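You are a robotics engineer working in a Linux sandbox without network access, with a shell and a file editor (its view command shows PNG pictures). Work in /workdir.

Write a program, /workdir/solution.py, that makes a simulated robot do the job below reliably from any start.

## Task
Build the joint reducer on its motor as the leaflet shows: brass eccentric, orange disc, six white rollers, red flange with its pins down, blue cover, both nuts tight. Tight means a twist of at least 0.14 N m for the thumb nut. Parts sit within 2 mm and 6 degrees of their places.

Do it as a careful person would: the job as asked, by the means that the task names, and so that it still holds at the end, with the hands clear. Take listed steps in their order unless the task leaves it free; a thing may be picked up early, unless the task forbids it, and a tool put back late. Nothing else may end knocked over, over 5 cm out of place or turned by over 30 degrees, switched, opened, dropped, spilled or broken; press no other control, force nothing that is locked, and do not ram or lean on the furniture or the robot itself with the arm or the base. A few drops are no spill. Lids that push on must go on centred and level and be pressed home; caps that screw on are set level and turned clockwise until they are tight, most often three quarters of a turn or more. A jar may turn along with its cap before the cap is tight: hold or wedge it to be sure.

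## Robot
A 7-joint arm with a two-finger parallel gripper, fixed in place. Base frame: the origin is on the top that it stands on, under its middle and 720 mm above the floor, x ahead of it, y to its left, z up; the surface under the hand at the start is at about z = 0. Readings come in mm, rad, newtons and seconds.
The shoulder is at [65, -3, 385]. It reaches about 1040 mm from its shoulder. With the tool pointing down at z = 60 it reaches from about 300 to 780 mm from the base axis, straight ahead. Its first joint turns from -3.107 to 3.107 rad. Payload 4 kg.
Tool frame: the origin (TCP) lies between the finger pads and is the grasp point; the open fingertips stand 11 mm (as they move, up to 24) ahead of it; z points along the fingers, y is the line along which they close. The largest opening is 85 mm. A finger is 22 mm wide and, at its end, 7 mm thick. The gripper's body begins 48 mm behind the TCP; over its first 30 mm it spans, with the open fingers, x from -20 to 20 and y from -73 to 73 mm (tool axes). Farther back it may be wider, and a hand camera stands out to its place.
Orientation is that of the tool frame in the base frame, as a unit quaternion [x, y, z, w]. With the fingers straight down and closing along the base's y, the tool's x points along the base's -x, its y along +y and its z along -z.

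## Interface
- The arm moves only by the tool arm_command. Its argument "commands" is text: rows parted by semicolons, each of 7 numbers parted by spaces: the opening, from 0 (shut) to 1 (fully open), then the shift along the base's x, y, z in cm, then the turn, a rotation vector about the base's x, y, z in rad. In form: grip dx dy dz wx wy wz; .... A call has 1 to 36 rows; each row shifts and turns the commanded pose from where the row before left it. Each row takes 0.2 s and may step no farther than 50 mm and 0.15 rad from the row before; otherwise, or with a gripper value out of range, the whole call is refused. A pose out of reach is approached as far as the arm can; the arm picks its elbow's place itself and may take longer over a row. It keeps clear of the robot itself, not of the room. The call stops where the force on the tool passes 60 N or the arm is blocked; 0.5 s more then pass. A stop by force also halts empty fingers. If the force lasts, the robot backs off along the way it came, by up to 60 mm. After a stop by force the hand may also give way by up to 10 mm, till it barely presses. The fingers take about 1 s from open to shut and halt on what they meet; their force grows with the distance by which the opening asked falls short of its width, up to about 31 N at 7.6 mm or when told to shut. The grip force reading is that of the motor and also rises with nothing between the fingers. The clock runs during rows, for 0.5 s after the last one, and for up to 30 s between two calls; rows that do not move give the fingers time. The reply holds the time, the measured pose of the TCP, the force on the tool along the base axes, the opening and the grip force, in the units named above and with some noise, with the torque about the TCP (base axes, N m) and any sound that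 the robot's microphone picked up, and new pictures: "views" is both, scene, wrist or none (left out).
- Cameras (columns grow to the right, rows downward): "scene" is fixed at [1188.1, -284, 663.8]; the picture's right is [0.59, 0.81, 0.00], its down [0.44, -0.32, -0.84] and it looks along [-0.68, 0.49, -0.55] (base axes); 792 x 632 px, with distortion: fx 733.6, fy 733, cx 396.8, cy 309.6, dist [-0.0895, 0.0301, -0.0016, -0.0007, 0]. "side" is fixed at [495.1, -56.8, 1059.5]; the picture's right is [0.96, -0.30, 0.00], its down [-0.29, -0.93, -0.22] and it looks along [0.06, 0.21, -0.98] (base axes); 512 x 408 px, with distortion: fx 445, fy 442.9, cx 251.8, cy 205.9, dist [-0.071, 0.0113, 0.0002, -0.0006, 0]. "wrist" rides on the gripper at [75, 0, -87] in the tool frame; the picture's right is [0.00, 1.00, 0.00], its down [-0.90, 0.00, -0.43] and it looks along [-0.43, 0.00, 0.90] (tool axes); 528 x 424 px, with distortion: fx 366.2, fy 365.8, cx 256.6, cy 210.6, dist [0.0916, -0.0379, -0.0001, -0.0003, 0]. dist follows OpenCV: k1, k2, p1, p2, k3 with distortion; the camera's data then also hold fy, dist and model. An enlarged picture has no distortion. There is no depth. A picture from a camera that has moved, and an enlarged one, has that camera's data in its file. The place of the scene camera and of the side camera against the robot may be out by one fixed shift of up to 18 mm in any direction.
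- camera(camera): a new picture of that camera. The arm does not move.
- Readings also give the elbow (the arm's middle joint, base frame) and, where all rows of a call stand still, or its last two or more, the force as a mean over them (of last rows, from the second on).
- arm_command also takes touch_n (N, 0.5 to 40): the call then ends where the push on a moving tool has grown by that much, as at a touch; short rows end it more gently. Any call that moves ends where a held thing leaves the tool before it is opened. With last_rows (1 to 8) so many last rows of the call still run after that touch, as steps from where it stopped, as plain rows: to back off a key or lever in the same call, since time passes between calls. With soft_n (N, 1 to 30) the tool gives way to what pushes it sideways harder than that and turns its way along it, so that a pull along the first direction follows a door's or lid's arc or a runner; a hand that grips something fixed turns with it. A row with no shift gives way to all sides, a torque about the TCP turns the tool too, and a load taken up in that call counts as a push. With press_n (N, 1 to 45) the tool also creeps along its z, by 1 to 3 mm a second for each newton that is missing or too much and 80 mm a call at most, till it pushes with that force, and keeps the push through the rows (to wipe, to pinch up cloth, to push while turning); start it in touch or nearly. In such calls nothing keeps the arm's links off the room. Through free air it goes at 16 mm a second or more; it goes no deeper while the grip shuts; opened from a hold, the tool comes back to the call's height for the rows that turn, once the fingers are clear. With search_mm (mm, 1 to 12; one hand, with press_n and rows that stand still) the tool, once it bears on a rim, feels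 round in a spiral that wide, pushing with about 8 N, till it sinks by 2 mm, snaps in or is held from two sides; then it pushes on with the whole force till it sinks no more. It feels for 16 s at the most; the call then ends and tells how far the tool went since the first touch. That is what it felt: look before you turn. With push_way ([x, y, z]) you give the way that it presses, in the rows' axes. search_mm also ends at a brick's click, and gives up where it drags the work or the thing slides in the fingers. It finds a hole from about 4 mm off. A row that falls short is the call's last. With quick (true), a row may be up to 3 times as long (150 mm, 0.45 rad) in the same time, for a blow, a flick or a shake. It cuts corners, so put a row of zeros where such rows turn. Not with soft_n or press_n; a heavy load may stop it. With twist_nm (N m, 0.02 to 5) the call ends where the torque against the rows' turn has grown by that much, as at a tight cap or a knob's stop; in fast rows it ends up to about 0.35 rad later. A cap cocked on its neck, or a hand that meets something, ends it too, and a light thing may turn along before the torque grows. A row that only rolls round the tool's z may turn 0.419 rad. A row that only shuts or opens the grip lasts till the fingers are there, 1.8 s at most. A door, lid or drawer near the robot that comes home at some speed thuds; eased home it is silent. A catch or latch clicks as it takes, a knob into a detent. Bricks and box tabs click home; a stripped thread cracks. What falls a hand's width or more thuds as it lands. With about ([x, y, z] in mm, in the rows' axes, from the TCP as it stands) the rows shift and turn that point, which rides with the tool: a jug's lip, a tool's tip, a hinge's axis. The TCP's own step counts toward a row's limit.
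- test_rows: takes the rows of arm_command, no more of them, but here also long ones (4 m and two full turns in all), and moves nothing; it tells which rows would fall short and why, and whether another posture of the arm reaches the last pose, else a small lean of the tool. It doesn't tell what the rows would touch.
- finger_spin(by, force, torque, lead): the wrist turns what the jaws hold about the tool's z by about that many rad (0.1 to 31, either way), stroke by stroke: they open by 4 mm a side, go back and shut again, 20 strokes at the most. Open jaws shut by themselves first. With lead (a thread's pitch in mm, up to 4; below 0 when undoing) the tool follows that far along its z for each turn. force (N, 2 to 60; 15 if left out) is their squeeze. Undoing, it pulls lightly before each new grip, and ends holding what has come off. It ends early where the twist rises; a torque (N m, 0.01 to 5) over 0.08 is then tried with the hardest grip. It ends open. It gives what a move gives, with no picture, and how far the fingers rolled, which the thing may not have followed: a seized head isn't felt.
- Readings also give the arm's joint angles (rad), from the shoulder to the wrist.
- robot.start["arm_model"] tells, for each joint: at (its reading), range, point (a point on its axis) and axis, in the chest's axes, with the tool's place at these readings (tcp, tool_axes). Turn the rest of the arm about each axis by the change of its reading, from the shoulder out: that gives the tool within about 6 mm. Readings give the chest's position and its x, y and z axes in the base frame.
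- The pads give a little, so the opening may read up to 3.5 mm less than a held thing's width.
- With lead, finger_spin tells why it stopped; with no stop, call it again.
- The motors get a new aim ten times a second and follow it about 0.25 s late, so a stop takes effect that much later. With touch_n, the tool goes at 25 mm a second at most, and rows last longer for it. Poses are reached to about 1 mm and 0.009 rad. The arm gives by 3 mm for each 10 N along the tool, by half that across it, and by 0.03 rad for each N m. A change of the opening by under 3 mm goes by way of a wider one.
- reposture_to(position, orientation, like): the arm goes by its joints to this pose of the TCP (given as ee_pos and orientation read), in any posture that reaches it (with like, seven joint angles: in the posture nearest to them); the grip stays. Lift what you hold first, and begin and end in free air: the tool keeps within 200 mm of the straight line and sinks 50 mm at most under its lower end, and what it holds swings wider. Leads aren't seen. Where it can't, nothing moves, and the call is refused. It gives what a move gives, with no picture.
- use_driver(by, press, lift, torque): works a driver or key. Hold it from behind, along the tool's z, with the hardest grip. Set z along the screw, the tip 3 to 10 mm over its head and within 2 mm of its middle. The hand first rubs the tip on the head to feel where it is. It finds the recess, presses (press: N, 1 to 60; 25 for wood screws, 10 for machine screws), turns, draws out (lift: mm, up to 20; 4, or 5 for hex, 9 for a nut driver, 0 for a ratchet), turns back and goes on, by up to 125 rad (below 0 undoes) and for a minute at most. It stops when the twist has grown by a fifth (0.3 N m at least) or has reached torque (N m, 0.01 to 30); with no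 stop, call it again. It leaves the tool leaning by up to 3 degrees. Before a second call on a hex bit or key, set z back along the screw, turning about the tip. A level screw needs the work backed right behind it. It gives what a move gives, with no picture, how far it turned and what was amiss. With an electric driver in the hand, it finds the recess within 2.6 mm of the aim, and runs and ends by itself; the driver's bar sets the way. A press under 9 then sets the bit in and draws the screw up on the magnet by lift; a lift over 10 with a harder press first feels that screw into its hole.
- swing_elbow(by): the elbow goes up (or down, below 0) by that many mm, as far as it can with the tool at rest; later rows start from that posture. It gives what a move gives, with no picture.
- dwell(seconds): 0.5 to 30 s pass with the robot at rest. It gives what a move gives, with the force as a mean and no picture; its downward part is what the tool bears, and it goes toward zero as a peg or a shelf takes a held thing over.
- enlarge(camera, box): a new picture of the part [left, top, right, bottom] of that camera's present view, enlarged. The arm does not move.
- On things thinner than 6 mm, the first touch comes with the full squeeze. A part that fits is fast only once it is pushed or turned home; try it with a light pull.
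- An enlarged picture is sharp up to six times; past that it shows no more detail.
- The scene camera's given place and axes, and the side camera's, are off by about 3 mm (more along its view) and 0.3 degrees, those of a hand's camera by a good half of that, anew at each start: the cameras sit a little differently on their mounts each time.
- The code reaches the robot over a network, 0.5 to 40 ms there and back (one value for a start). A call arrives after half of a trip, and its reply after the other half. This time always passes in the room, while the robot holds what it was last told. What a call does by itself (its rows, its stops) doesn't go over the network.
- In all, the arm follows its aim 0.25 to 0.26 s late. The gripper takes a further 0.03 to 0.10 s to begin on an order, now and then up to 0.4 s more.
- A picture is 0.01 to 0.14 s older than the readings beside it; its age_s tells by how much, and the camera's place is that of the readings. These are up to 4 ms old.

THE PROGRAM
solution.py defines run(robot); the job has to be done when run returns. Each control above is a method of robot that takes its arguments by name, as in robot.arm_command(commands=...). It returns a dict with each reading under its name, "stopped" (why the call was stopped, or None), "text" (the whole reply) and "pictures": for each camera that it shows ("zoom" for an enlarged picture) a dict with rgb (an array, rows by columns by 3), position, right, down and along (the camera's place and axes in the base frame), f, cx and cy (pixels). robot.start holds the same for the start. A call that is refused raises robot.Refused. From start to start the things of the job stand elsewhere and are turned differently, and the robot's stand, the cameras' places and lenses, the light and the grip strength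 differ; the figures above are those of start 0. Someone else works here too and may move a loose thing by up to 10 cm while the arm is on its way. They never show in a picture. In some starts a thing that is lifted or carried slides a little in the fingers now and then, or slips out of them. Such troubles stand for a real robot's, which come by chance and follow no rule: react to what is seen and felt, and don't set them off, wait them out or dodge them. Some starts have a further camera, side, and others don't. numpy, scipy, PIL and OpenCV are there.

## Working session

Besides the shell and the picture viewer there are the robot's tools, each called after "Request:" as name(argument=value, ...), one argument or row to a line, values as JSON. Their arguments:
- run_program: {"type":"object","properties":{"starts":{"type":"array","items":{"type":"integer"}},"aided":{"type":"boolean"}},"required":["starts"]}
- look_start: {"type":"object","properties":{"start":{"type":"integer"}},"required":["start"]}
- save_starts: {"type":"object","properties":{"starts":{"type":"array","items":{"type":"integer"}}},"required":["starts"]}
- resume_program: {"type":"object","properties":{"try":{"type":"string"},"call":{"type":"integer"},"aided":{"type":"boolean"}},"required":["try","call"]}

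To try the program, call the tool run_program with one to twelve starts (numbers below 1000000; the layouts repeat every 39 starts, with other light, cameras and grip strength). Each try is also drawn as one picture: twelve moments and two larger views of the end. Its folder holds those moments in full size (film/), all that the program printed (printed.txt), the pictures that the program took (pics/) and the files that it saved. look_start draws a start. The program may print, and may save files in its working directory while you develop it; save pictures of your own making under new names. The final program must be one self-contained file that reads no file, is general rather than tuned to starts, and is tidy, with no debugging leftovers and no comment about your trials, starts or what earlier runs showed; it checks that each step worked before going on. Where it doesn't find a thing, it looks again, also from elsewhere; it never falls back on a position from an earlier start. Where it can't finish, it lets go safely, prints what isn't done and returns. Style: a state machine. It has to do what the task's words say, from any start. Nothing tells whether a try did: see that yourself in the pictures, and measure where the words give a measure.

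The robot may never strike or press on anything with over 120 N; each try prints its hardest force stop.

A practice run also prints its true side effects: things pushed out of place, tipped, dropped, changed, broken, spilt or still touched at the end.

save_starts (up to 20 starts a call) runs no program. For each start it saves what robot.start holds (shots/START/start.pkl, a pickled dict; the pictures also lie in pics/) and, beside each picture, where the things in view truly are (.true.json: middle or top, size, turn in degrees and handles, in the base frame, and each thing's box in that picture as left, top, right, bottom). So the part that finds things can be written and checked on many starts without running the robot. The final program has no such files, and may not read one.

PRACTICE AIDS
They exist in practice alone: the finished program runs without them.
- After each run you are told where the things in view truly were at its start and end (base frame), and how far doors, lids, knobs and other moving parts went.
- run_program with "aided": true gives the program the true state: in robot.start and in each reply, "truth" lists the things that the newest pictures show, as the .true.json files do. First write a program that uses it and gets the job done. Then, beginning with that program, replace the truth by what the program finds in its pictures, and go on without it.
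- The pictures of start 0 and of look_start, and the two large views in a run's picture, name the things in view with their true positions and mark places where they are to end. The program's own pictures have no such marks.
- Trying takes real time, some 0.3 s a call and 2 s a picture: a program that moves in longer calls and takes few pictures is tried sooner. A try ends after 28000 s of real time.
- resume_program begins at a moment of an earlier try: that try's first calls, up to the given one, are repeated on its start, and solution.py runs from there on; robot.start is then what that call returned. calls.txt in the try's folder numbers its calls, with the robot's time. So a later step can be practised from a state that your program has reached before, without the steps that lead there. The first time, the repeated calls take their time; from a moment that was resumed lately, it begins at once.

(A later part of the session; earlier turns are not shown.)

View /workdir/my/sheet0.png

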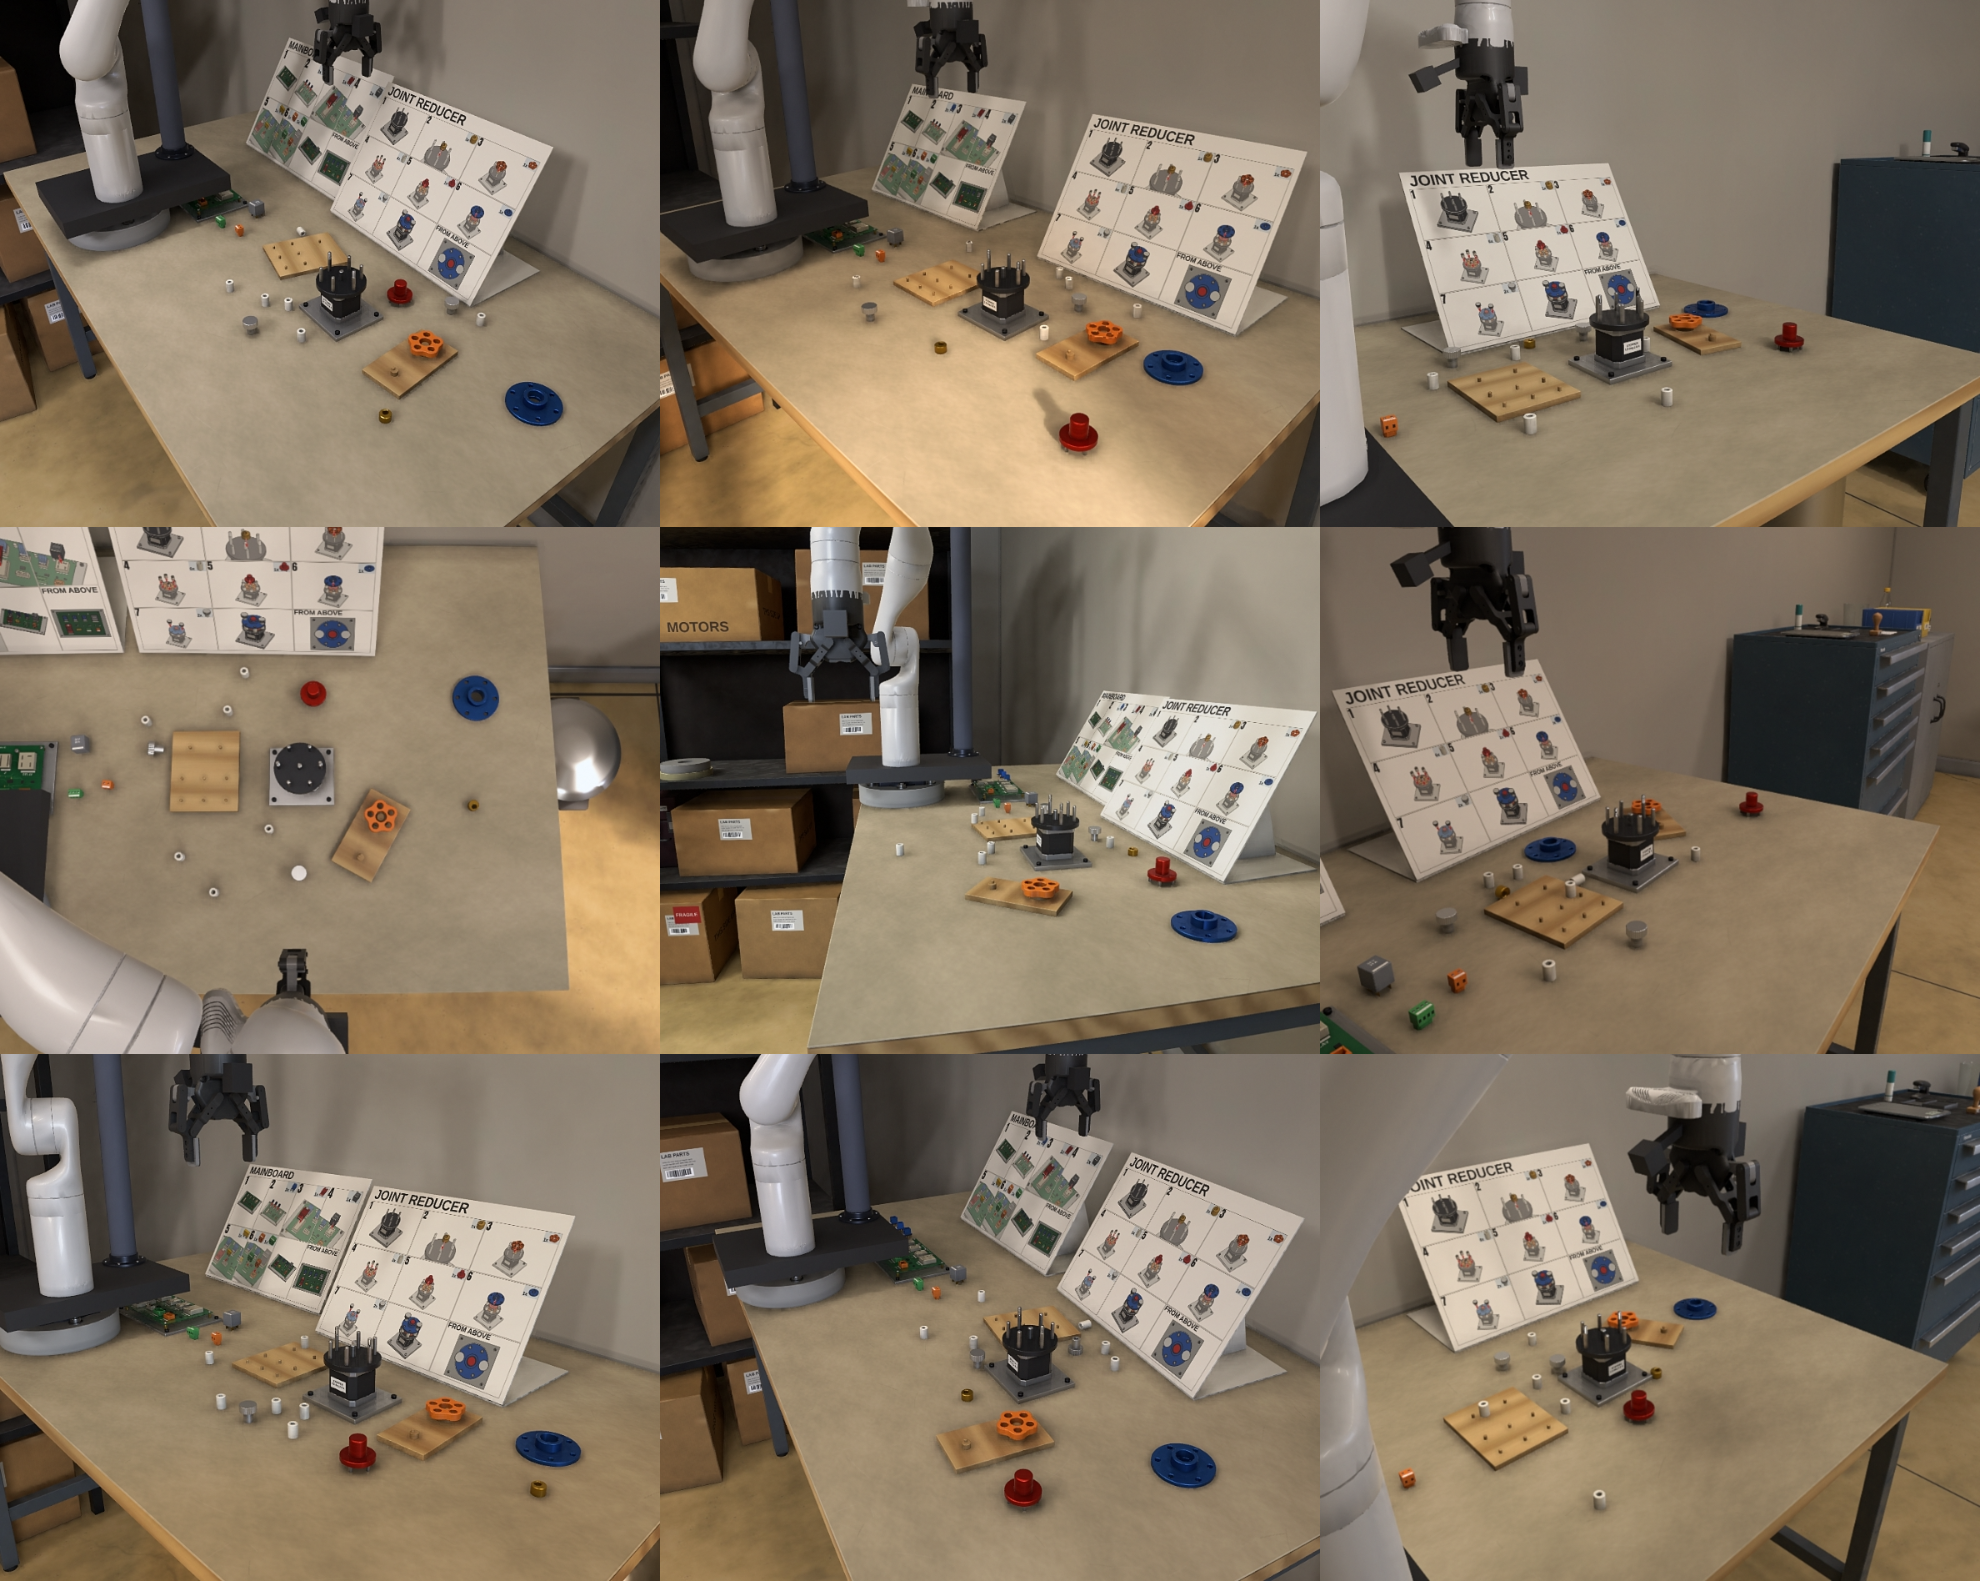

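View /workdir/my/sheet9.png

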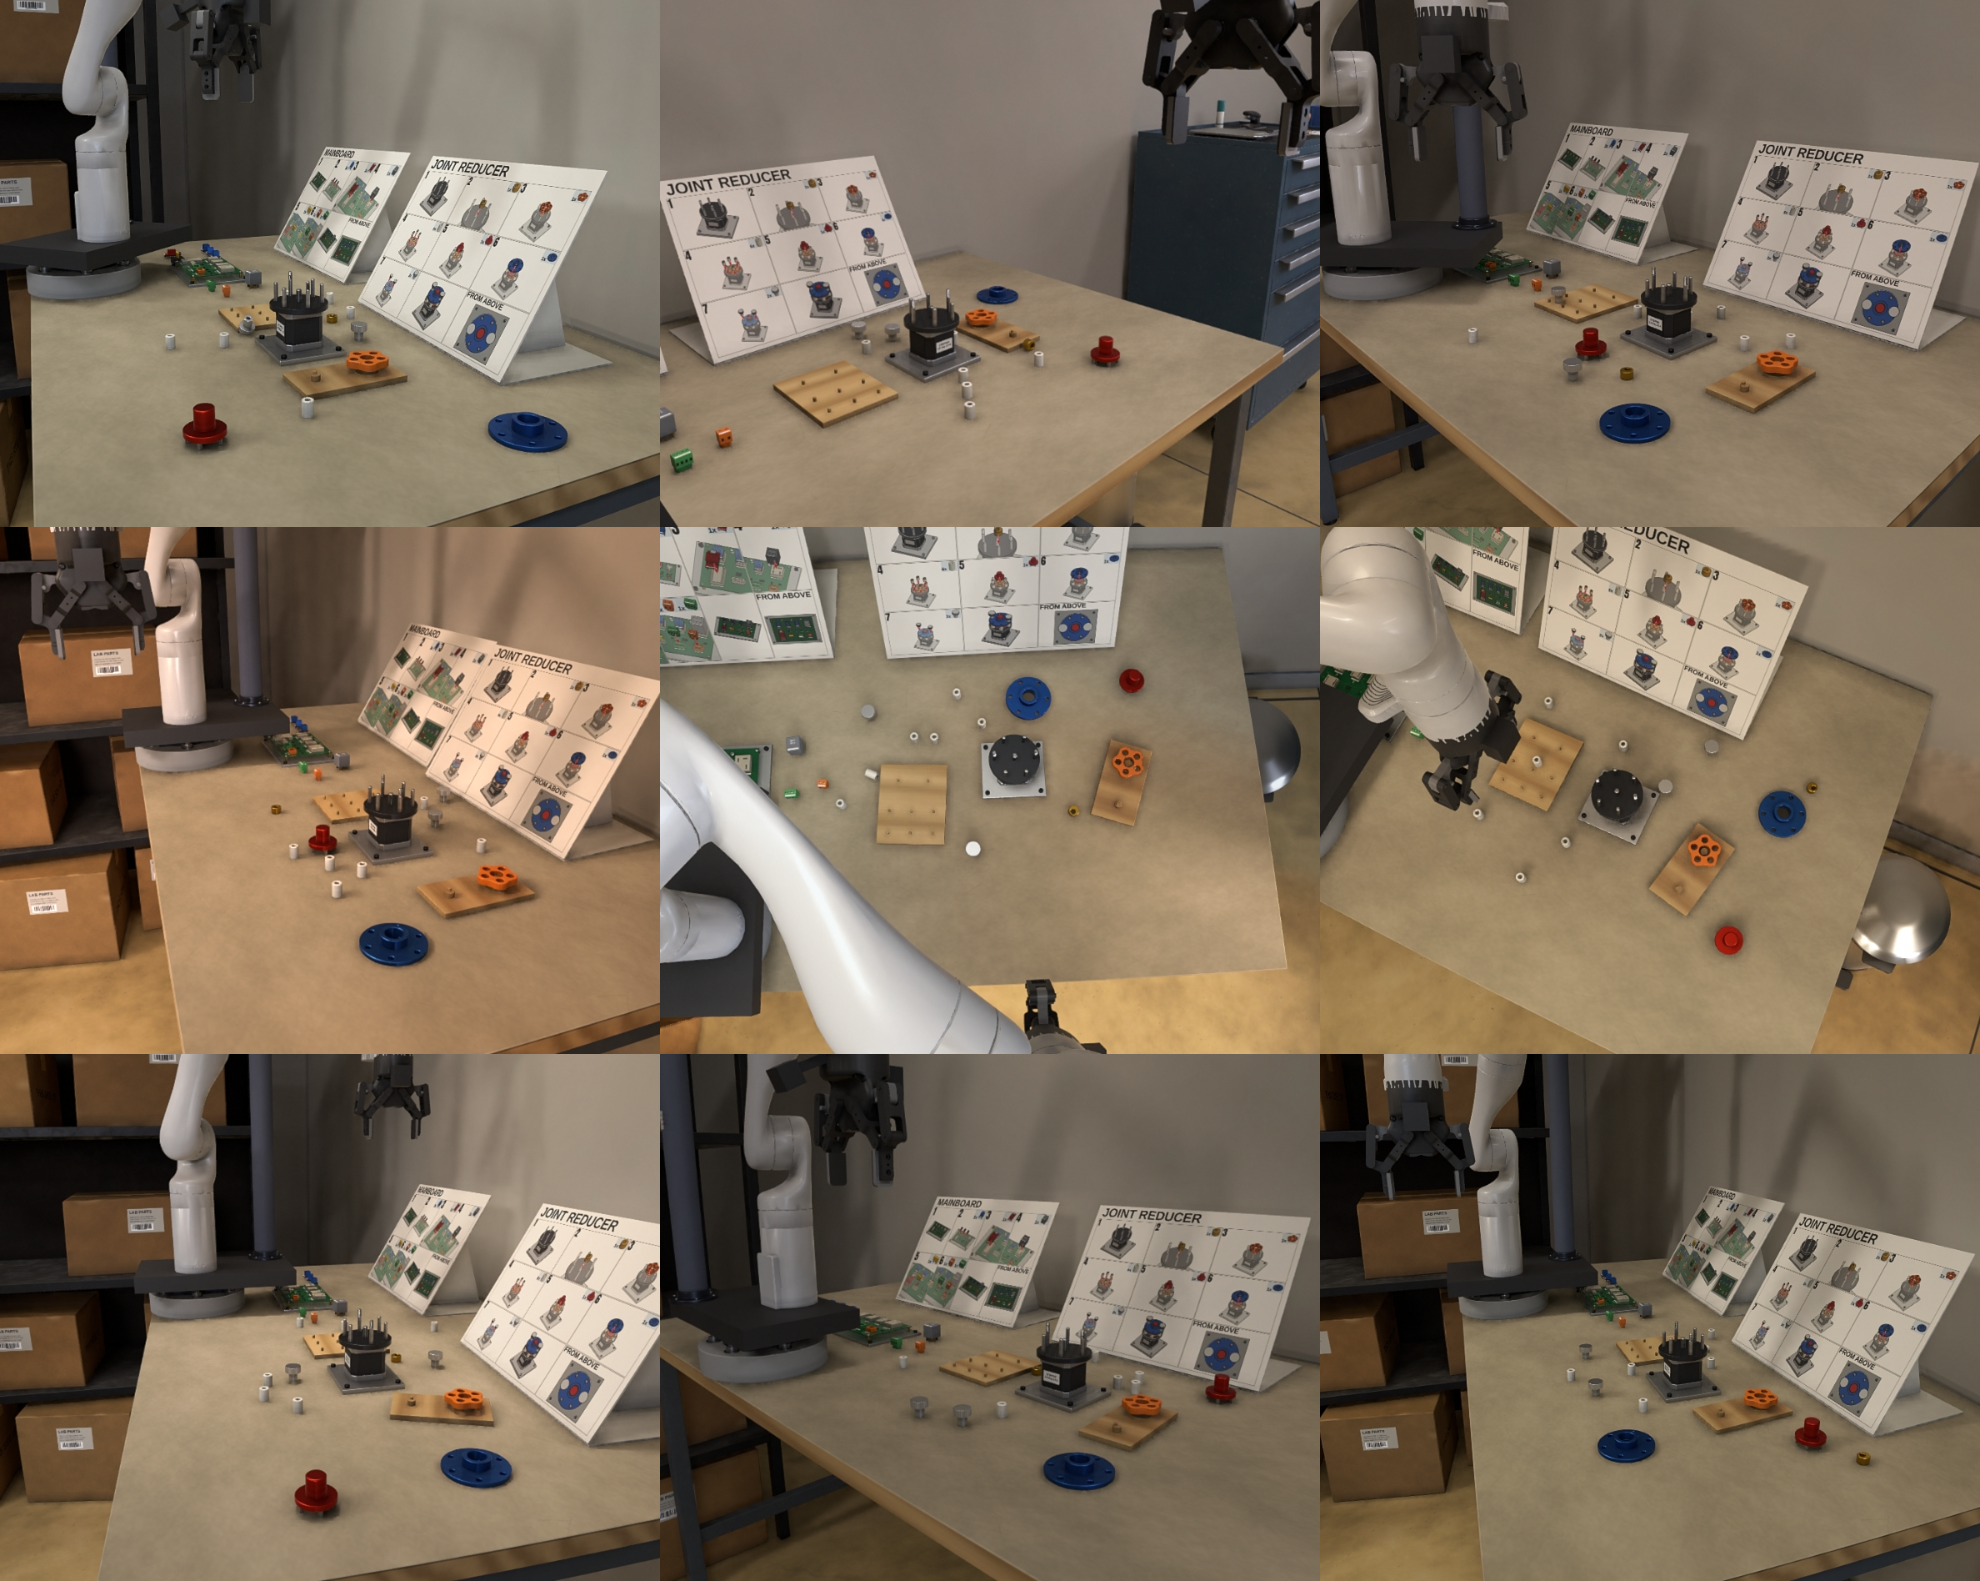

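```bash
cd /workdir; cat > solution.py <<'EOF'
import numpy as np, cv2
def run(robot):
    def z(name,cam,box):
        r=robot.enlarge(camera=cam,box=box)
        p=r['pictures']['zoom']
        print(name,{k:(v if k!='rgb' else v.shape) for k,v in p.items()}, r.get('clock'))
        cv2.imwrite(name+'.png',p['rgb'][:,:,::-1])
    z('leaf','scene',[440,125,792,410])
    z('leaf1','scene',[490,150,700,260])
    z('leaf2','scene',[620,170,780,310])
    z('leaf3','scene',[480,220,650,340])
    z('leaf4','scene',[520,280,740,400])
    z('motor','scene',[350,290,482,410])
    print(robot.start['truth'])
    print([m for m in dir(robot)])
EOF
```

```text
(no output)
```

Request:
run_program(
  starts=[1],
  aided=true,
)

```text
start 1: the program ran to its end; ended at 0 s after 6 calls; force stops 0; side effects: none; picture: runs/003_start1/film.png
truly, at the start (base frame, mm): brass eccentric middle [536.0, 68.0, 6.0], turned -64.0 degrees; lobed disc middle [686.0, 254.0, 22.0], turned 12.0 degrees; ring roller middle [615.0, 205.0, 10.0], turned -22.0 degrees; ring roller middle [672.0, 365.0, 10.0], turned -139.0 degrees; ring roller middle [262.0, 94.0, 10.0], turned -30.0 degrees; ring roller middle [276.0, 349.0, 10.0], turned 33.0 degrees; ring roller middle [488.0, 384.0, 10.0], turned 146.0 degrees; ring roller middle [527.0, 365.0, 10.0], turned -70.0 degrees; output flange middle [807.0, 55.0, 20.0], turned -132.0 degrees; reducer cover middle [797.0, 274.0, 9.0], turned -69.0 degrees; thumb nut middle [592.0, 313.0, 13.0], turned -88.0 degrees; thumb nut middle [384.0, 44.0, 13.0], turned 82.0 degrees; plug-in relay middle [145.0, 260.0, 17.0], turned 6.0 degrees; peg holder middle [360.0, 215.0, 8.0], turned 0.0 degrees; power connector middle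 [195.0, 190.0, 11.0], turned -5.0 degrees; motor connector middle [140.0, 175.0, 11.0], turned 3.0 degrees
truly, at the end (base frame, mm): brass eccentric middle [536.0, 68.0, 6.0], turned -64.0 degrees; lobed disc middle [686.0, 254.0, 22.0], turned 12.0 degrees; ring roller middle [615.0, 205.0, 10.0], turned -22.0 degrees; ring roller middle [672.0, 365.0, 10.0], turned -139.0 degrees; ring roller middle [262.0, 94.0, 10.0], turned -30.0 degrees; ring roller middle [276.0, 349.0, 10.0], turned 33.0 degrees; ring roller middle [488.0, 384.0, 10.0], turned 146.0 degrees; ring roller middle [527.0, 365.0, 10.0], turned -70.0 degrees; output flange middle [807.0, 55.0, 20.0], turned -132.0 degrees; reducer cover middle [797.0, 274.0, 9.0], turned -69.0 degrees; thumb nut middle [592.0, 313.0, 13.0], turned -88.0 degrees; thumb nut middle [384.0, 44.0, 13.0], turned 82.0 degrees; plug-in relay middle [145.0, 260.0, 17.0], turned 6.0 degrees; peg holder middle [360.0, 215.0, 8.0], turned 0.0 degrees; power connector middle [195.0, 190.0, 11.0], turned -5.0 degrees; motor connector middle [140.0, 175.0, 11.0], turned 3.0 degrees
lobed disc', 'centre': [686.0, 254.0, 22.0], 'size': [53.0, 54.0, 10.0], 'yaw': 12.0, 'tilt': 0, 'foot_top_z': [17.0, 27.0]}, {'name': 'ring roller', 'centre': [615.0, 205.0, 10.0], 'size': [14.0, 13.0, 20.0], 'yaw': -22.0, 'tilt': 0, 'foot_top_z': [0.0, 20.0]}, {'name': 'ring roller', 'centre': [672.0, 365.0, 10.0], 'size': [14.0, 13.0, 20.0], 'yaw': -139.0, 'tilt': 0, 'foot_top_z': [0.0, 20.0]}, {'name': 'ring roller', 'centre': [262.0, 94.0, 10.0], 'size': [14.0, 13.0, 20.0], 'yaw': -30.0, 'tilt': 0, 'foot_top_z': [0.0, 20.0]}, {'name': 'ring roller', 'centre': [276.0, 349.0, 10.0], 'size': [14.0, 13.0, 20.0], 'yaw': 33.0, 'tilt': 0, 'foot_top_z':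 [0.0, 20.0]}, {'name': 'ring roller', 'centre': [488.0, 384.0, 10.0], 'size': [14.0, 13.0, 20.0], 'yaw': 146.0, 'tilt': 0, 'foot_top_z': [0.0, 20.0]}, {'name': 'ring roller', 'centre': [527.0, 365.0, 10.0], 'size': [14.0, 13.0, 20.0], 'yaw': -70.0, 'tilt': 0, 'foot_top_z': [0.0, 20.0]}, {'name': 'output flange', 'centre': [807.0, 55.0, 20.0], 'size': [45.0, 43.0, 39.0], 'yaw': -132.0, 'tilt': 0, 'foot_top_z': [0.0, 39.0]}, {'name': 'reducer cover', 'centre': [797.0, 274.0, 9.0], 'size': [82.0, 81.0, 18.0], 'yaw': -69.0, 'tilt': 0, 'foot_top_z': [0.0, 18.0]}, {'name': 'thumb nut', 'centre': [592.0, 313.0, 13.0], 'size': [25.0, 25.0, 26.0], 'yaw': -88.0, 'tilt': 0, 'foot_top_z': [0.0, 26.0]}, {'name': 'thumb nut', 'centre': [384.0, 44.0, 13.0], 'size': [25.0, 25.0, 26.0], 'yaw': 82.0, 'tilt': 0, 'foot_top_z': [0.0, 26.0]}, {'name': 'plug-in relay', 'centre': [145.0, 260.0, 17.0], 'size': [24.0, 26.0, 33.0], 'yaw': 6.0, 'tilt': 0, 'foot_top_z': [0.0, 33.0]}, {'name': 'peg holder', 'centre': [360.0, 215.0, 8.0], 'size': [116.0, 140.0, 15.0], 'yaw': 0.0, 'tilt': 0, 'foot_top_z': [0.0, 15.0]}, {'name': 'power connector', 'centre': [195.0, 190.0, 11.0], 'size': [15.0, 13.0, 21.0], 'yaw': -5.0, 'tilt': 0, 'foot_top_z': [0.0, 21.0]}, {'name': 'motor connector', 'centre': [140.0, 175.0, 11.0], 'size': [20.0, 13.0, 21.0], 'yaw': 3.0, 'tilt': 0, 'foot_top_z': [0.0, 21.0]}]
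['Refused', '__class__', '__delattr__', '__dict__', '__dir__', '__doc__', '__eq__', '__firstlineno__', '__format__', '__ge__', '__getattr__', '__getattribute__', '__getstate__', '__gt__', '__hash__', '__init__', '__init_subclass__', '__le__', '__lt__', '__module__', '__ne__', '__new__', '__reduce__', '__reduce_ex__', '__repr__', '__setattr__', '__sizeof__', '__static_attributes__', '__str__', '__subclasshook__', '__weakref__', '_answer', '_n', 'start']
```

```bash
cd /workdir; ls -R runs/003_start1 | head -50; head -c 2500 runs/003_start1/printed.txt; cat runs/003_start1/calls.txt
```

```text
runs/003_start1:
calls.txt
film
film.png
leaf.png
leaf1.png
leaf2.png
leaf3.png
leaf4.png
motor.png
pics
printed.txt
solution.py

runs/003_start1/film:
00_0s.png
01_0s.png
02_0s.png
03_0s.png
04_0s.png
05_0s.png
06_0s.png
07_0s.png
08_0s.png
09_0s.png
10_0s.png
11_0s.png

runs/003_start1/pics:
000_scene.json
000_scene.png
000_side.json
000_side.png
000_wrist.json
000_wrist.png
001_zoom.json
001_zoom.png
002_zoom.json
002_zoom.png
003_zoom.json
003_zoom.png
004_zoom.json
004_zoom.png
005_zoom.json
005_zoom.png
006_zoom.json
006_zoom.png
leaf {'position': array([1150.9, -411.7,  492. ]), 'right': array([0.6783, 0.7348, 0.    ]), 'down': array([ 0.2904, -0.2681, -0.9186]), 'along': array([-0.675 ,  0.6231, -0.3952]), 'f': 1597.2, 'cx': -89.3, 'cy': 408.9, 'age_s': 0.039, 'rgb': (632, 792, 3)} None
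leaf1 {'position': array([1150.9, -411.7,  492. ]), 'right': array([0.6783, 0.7348, 0.    ]), 'down': array([ 0.2904, -0.2681, -0.9186]), 'along': array([-0.675 ,  0.6231, -0.3952]), 'f': 2722.8, 'cx': -343.0, 'cy': 705.8, 'age_s': 0.019, 'rgb': (632, 792, 3)} None
leaf2 {'position': array([1150.9, -411.7,  492. ]), 'right': array([0.6783, 0.7348, 0.    ]), 'down': array([ 0.2904, -0.2681, -0.9186]), 'along': array([-0.675 ,  0.6231, -0.3952]), 'f': 3260.1, 'cx': -964.3, 'cy': 628.8, 'age_s': 0.032, 'rgb': (632, 792, 3)} None
leaf3 {'position': array([1150.9, -411.7,  492. ]), 'right': array([0.6783, 0.7348, 0.    ]), 'down': array([ 0.2904, -0.2681, -0.9186]), 'along': array([-0.675 ,  0.6231, -0.3952]), 'f': 3395.1, 'cx': -381.7, 'cy': 452.5, 'age_s': 0.046, 'rgb': (632, 792, 3)} None
leaf4 {'position': array([1150.9, -411.7,  492. ]), 'right': array([0.6783, 0.7348, 0.    ]), 'down': array([ 0.2904, -0.2681, -0.9186]), 'along': array([-0.675 ,  0.6231, -0.3952]), 'f': 2585.0, 'cx': -430.9, 'cy': 206.6, 'age_s': 0.025, 'rgb': (632, 792, 3)} None
motor {'position': array([1150.9, -411.7,  492. ]), 'right': array([0.6783, 0.7348, 0.    ]), 'down': array([ 0.2904, -0.2681, -0.9186]), 'along': array([-0.675 ,  0.6231, -0.3952]), 'f': 3888.5, 'cx': 294.7, 'cy': 102.9, 'age_s': 0.029, 'rgb': (632, 792, 3)} None
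[{'name': 'brass eccentric', 'centre': [536.0, 68.0, 6.0], 'size': [18.0, 18.0, 12.0], 'yaw': -64.0, 'tilt': 0, 'foot_top_z': [0.0, 12.0]}, {'name': 'lobed disc', 'centre': [686.0, 254.0, 22.0], 'size': [53.0, 54.0, 10.0], 'yaw': 12.0, 'tilt': 0, 'foot_top_z': [17.0, 27.0]}, {'name': 'ring roller', 'centre': [615.0, 205.0, 10.0], 'size': [14.0, 13.0, 20.0], 'yaw': -22.0, 'tilt': 0, 'foot_top_z': [0.0, 20.0]}, {'name': 'ring roller', 'centre': [672.0, 365.0, 10.0], 'size': [14.0, 13.0, 20.0], 'yaw': -139.0, 'tilt': 0, 'foot_top_z': [0.0, 20.0]}, {'name': 'ring roller', 'centre': [262.0, 94.0, 10.0], 'size': [14.0, 13.0, 20.0], 'yaw': -30.0, 'tilt': 0, 'foot_top_z': [0.0, 20.0]}, {'name': 'ring roller', 'centre': [276.0, 349.0, 10.0], 'size': [14.0, 13.0, 20.0], 'yaw': 33.0, 'tilt': 0, 'foot_top_z': [0.0, 20.0]}, {'name': 'ring roller', 'centre': [488.0, 384.0, 10.0], 'size': [14.0, 13.0, 20.0], 1 0.1 s enlarge
2 0.1 s enlarge
3 0.2 s enlarge
4 0.3 s enlarge
5 0.4 s enlarge
6 0.4 s enlarge
```

View /workdir/runs/003_start1/leaf.png

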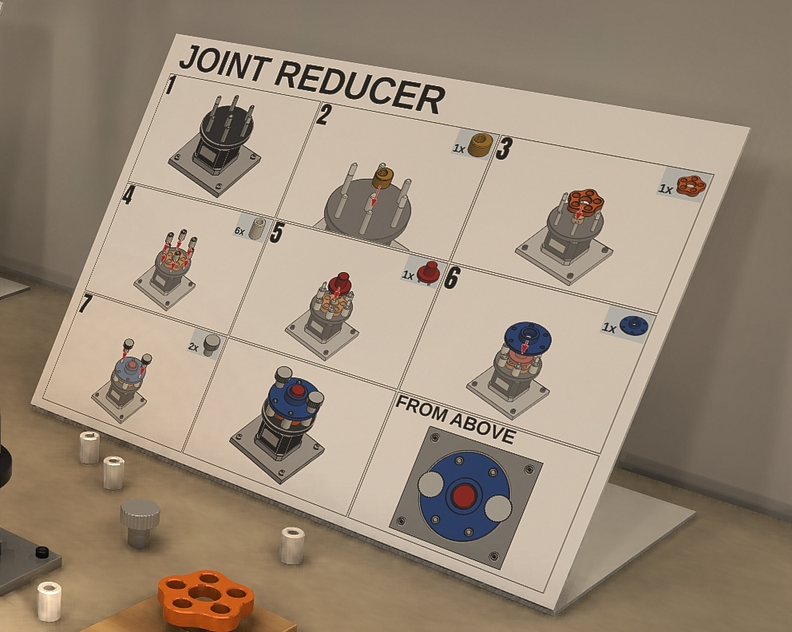

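View /workdir/runs/003_start1/leaf1.png

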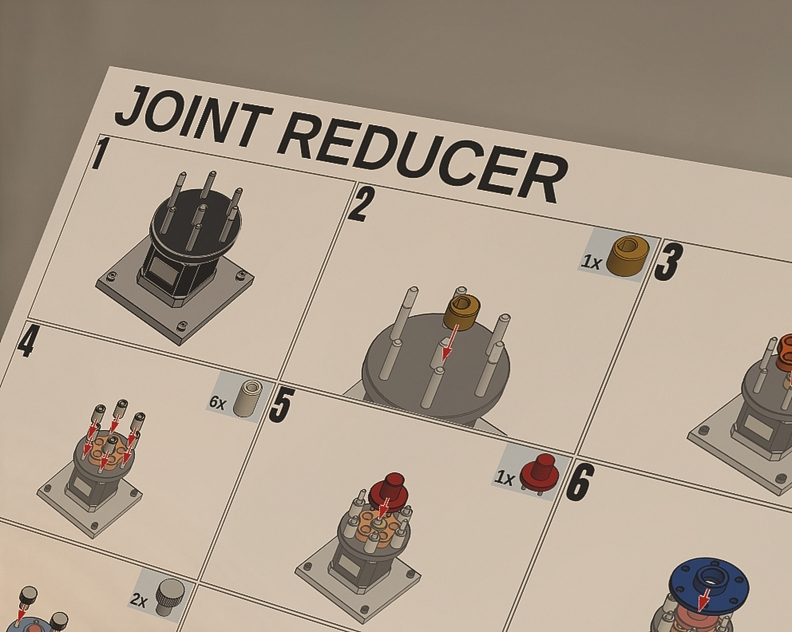

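View /workdir/runs/003_start1/leaf2.png

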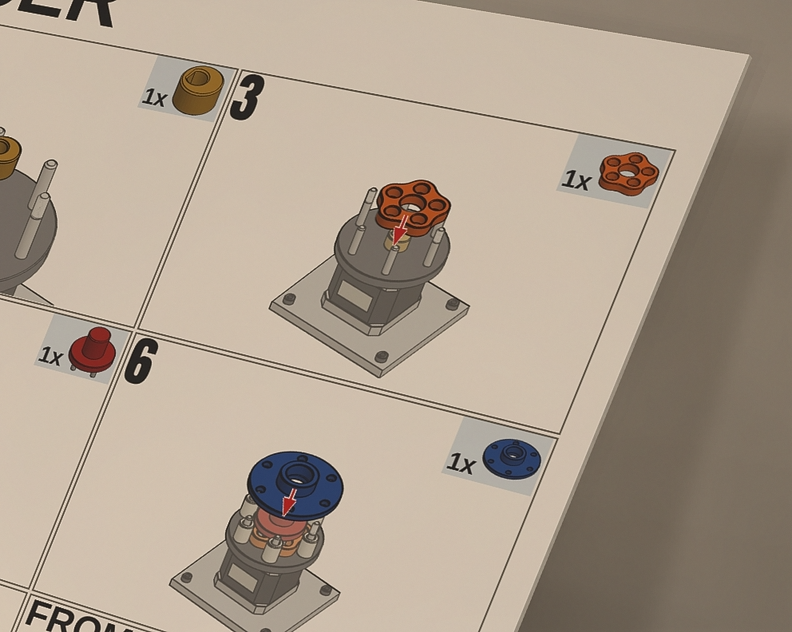

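View /workdir/runs/003_start1/leaf4.png

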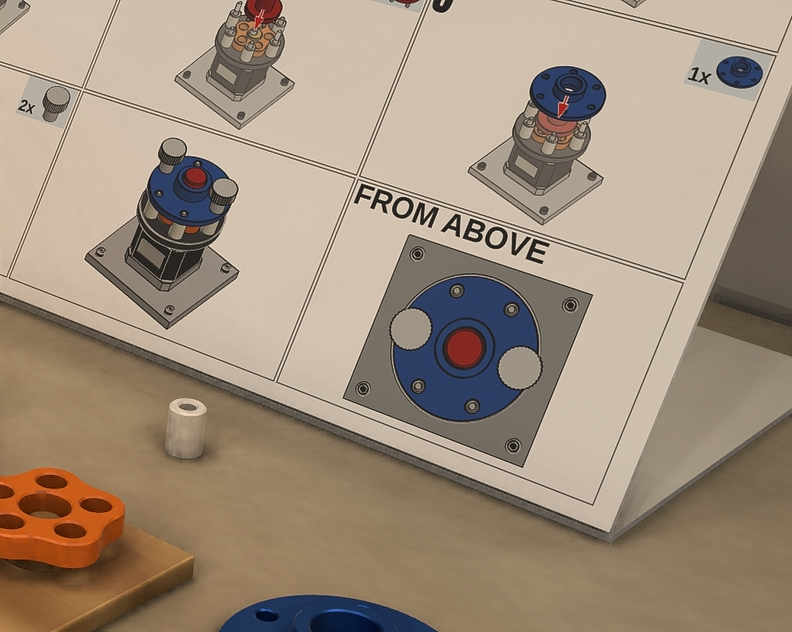

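View /workdir/runs/003_start1/motor.png

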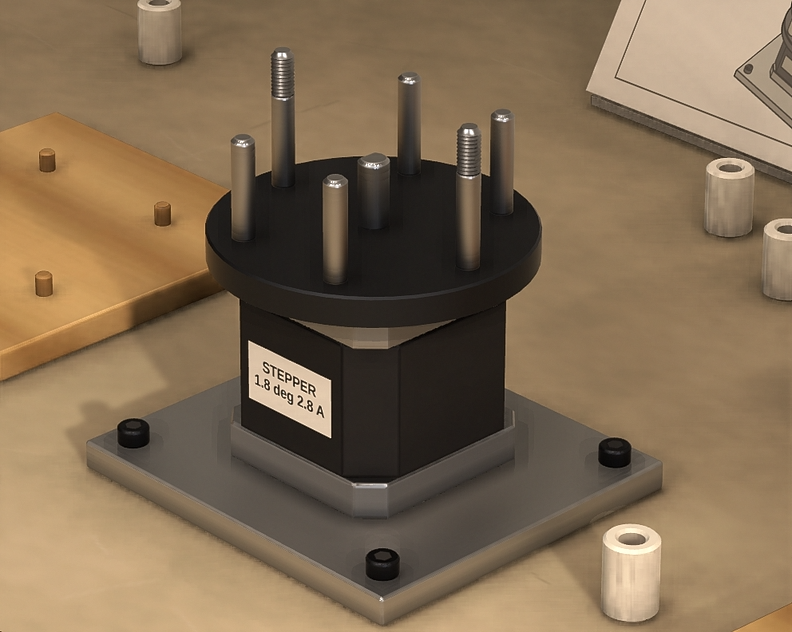

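```bash
cd /workdir; python3 -c "
import pickle,json,glob,numpy as np
np.set_printoptions(precision=1,suppress=True,linewidth=200)
for s in range(39):
    d=pickle.load(open(f'shots/{s}/start.pkl','rb'))
    m=d['arm_model']
    T={}
    for f in glob.glob(f'shots/{s}/pics/*.true.json'):
        for t in json.load(open(f))['things']:
            T[(t['name'],tuple(t['centre']))]=t
    far=[(k[0].split()[-1],int(np.hypot(k[1][0]-m['point'][0][0],k[1][1]-m['point'][0][1]))) for k in T if k[0].split()[-1] in('eccentric','disc','flange','cover','roller','nut')]
    print(s,d['chest position'],m['point'][0],'side',d['pictures']['side']['position'],d['pictures']['side']['along'],[f for f in far if f[1]>690 or f[1]<260])
"
```

```text
0 [0.1, -0.1, 384.7] [60.0, 0.0, -128.3] side [ 495.1  -56.8 1059.5] [ 0.1  0.2 -1. ] [('eccentric', 700), ('roller', 730), ('cover', 854)]
1 [0.0, 0.1, 384.7] [60.0, 0.0, -128.3] side [315.2 -98.9 992. ] [ 0.3  0.3 -0.9] [('roller', 712), ('roller', 222), ('flange', 749), ('cover', 786)]
2 [-0.1, 0.2, 384.7] [60.0, 0.0, -128.3] side [ 694.4 -112.7  985. ] [-0.1  0.3 -0.9] [('disc', 704), ('roller', 708), ('flange', 721), ('cover', 847)]
3 [-0.1, 0.1, 385.0] [60.0, 0.0, -128.3] side [1516.7 -318.9  855.5] [-0.8  0.4 -0.5] [('eccentric', 781), ('cover', 864)]
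4 [0.1, -0.0, 384.9] [60.0, 0.0, -128.3] side [ 705.5  -17.1 1050.9] [-0.2  0.2 -1. ] [('roller', 233), ('flange', 719), ('cover', 845)]
5 [-0.2, 0.1, 384.7] [60.0, 0.0, -128.3] side [598.9 -20.2 995.8] [ 0.1  0.2 -1. ] [('disc', 851), ('roller', 711), ('flange', 935)]
6 [-0.0, -0.1, 384.9] [60.0, 0.0, -128.3] side [ 703.   -49.4 1002.7] [-0.1  0.2 -1. ] [('eccentric', 852), ('disc', 696), ('cover', 840)]
7 [0.1, -0.1, 384.7] [60.0, 0.0, -128.3] side [ 427.8  -66.8 1030.1] [ 0.1  0.2 -1. ] [('flange', 702), ('cover', 806)]
8 [0.0, -0.1, 384.8] [60.0, 0.0, -128.3] side [ 717.8  -64.6 1020.8] [-0.2  0.2 -0.9] [('cover', 809)]
9 [0.0, 0.1, 384.8] [60.0, 0.0, -128.3] side [ 583.5  -73.2 1014.8] [-0.  -0.2 -1. ] [('roller', 705), ('flange', 706), ('cover', 894)]
10 [-0.1, 0.0, 384.7] [60.0, 0.0, -128.3] side [ 609.9  -13.2 1085.2] [-0.   0.2 -1. ] [('disc', 717), ('flange', 707), ('cover', 878)]
11 [-0.2, 0.0, 384.7] [60.0, 0.0, -128.3] side [ 332.1  317.7 1069.6] [ 0.1  0.2 -1. ] [('disc', 765), ('roller', 703), ('roller', 765)]
12 [-0.2, 0.0, 385.0] [60.0, 0.0, -128.3] side [  85.1 -413.6  551.9] [ 0.6  0.7 -0.4] [('disc', 769), ('roller', 695), ('cover', 779)]
13 [-0.0, -0.1, 384.7] [60.0, 0.0, -128.3] side [1163.9 -284.9 1056.8] [-0.5  0.4 -0.7] [('disc', 709), ('flange', 800)]
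14 [-0.1, 0.0, 384.8] [60.0, 0.0, -128.3] side [ 499.   508.1 1354.5] [ 0.1 -0.2 -1. ] [('eccentric', 866), ('flange', 732), ('cover', 808), ('nut', 702)]
15 [0.3, -0.1, 384.8] [60.0, 0.0, -128.3] side [362.  -98.5 997.8] [ 0.2  0.3 -0.9] [('disc', 714), ('roller', 259), ('flange', 803), ('cover', 823)]
16 [0.2, -0.0, 384.8] [60.0, 0.0, -128.3] side [-102.3 -648.   980.2] [ 0.3  0.1 -0.9] [('roller', 220), ('flange', 744)]
17 [-0.1, -0.1, 384.9] [60.0, 0.0, -128.3] side [ 690.4  -94.4 1013.1] [-0.   0.3 -1. ] [('eccentric', 915), ('disc', 722), ('flange', 837)]
18 [0.1, 0.1, 384.9] [60.0, 0.0, -128.3] side [ 626.8 -169.  1057.4] [-0.   0.4 -0.9] [('disc', 735), ('roller', 704), ('flange', 901), ('cover', 907), ('nut', 722)]
19 [0.1, 0.0, 384.9] [60.0, 0.0, -128.3] side [ 432.8  297.4 1064.8] [ 0.1 -0.  -1. ] [('disc', 765), ('cover', 881)]
20 [0.0, -0.0, 385.0] [60.0, 0.0, -128.3] side [ 581.5 -604.3  895.2] [-0.2  0.5 -0.8] [('roller', 201), ('roller', 236), ('nut', 157)]
21 [-0.0, -0.1, 385.0] [60.0, 0.0, -128.3] side [ 644.8 -186.8  994.5] [-0.2  0.4 -0.9] [('cover', 797)]
22 [0.0, -0.1, 384.8] [60.0, 0.0, -128.3] side [ 604.  -191.6  962.1] [-0.   0.4 -0.9] [('disc', 844), ('roller', 734), ('roller', 747), ('roller', 764), ('cover', 735)]
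23 [-0.1, -0.1, 384.8] [60.0, 0.0, -128.3] side [ 383.9   51.8 1035.9] [ 0.2  0.2 -1. ] [('eccentric', 789), ('disc', 715), ('flange', 778)]
24 [0.1, 0.1, 384.9] [60.0, 0.0, -128.3] side [ 544.3 -578.6  947.8] [-0.1  0.4 -0.9] [('cover', 782), ('nut', 179)]
25 [-0.0, 0.0, 384.9] [60.0, 0.0, -128.3] side [ 695.4    9.  1080.1] [-0.2  0.2 -1. ] [('disc', 760), ('roller', 256), ('flange', 714), ('cover', 958)]
26 [-0.1, 0.2, 384.9] [60.0, 0.0, -128.3] side [607.1 -65.9 969.9] [-0.1  0.3 -0.9] [('eccentric', 800), ('cover', 809)]
27 [-0.0, -0.1, 384.8] [60.0, 0.0, -128.3] side [ 230.   278.7 1016.2] [ 0.2 -0.3 -1. ] [('flange', 167), ('nut', 219)]
28 [0.1, 0.2, 384.9] [60.0, 0.0, -128.3] side [604.1 453.8 992.9] [-0.3  0.1 -0.9] [('disc', 707), ('roller', 720), ('flange', 785), ('cover', 880)]
29 [-0.0, -0.2, 384.7] [60.0, 0.0, -128.3] side [ 337.1 -300.3 1002.8] [ 0.2  0.1 -1. ] [('cover', 766)]
30 [-0.0, -0.1, 384.8] [60.0, 0.0, -128.3] side [ 540.2  368.5 1000.6] [-0.4  0.2 -0.9] [('eccentric', 820), ('disc', 713), ('roller', 243), ('cover', 873)]
31 [0.1, 0.0, 384.7] [60.0, 0.0, -128.3] side [ 536.9  -93.7 1377.4] [ 0.1  0.2 -1. ] [('eccentric', 863), ('disc', 731), ('nut', 715)]
32 [-0.0, -0.0, 384.7] [60.0, 0.0, -128.3] side [584.6  36.9 987.3] [ 0.   0.2 -1. ] [('eccentric', 744), ('cover', 817), ('nut', 256)]
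33 [-0.0, -0.2, 384.8] [60.0, 0.0, -128.3] side [241.9 668.9 994.1] [ 0.  -0.2 -1. ] [('roller', 228), ('roller', 770), ('flange', 731), ('cover', 780)]
34 [-0.0, -0.2, 384.7] [60.0, 0.0, -128.3] side [-146.8  378.3 1327.9] [ 0.3 -0.1 -0.9] []
35 [0.1, -0.0, 384.8] [60.0, 0.0, -128.3] side [ 496.4 -398.2  977.9] [ 0.1  0.2 -1. ] [('roller', 245), ('cover', 795)]
36 [-0.0, 0.1, 384.9] [60.0, 0.0, -128.3] side [ 476.9 -575.8  973.5] [ 0.1  0.4 -0.9] [('disc', 710), ('cover', 869)]
37 [-0.1, -0.1, 384.9] [60.0, 0.0, -128.3] side [ 391.8    0.6 1036.5] [ 0.3  0.1 -1. ] [('eccentric', 827), ('nut', 759)]
38 [0.0, 0.0, 384.9] [60.0, 0.0, -128.3] side [ 688.6 -216.4 1362.2] [-0.   0.2 -1. ] [('eccentric', 843), ('cover', 713), ('nut', 774)]
```

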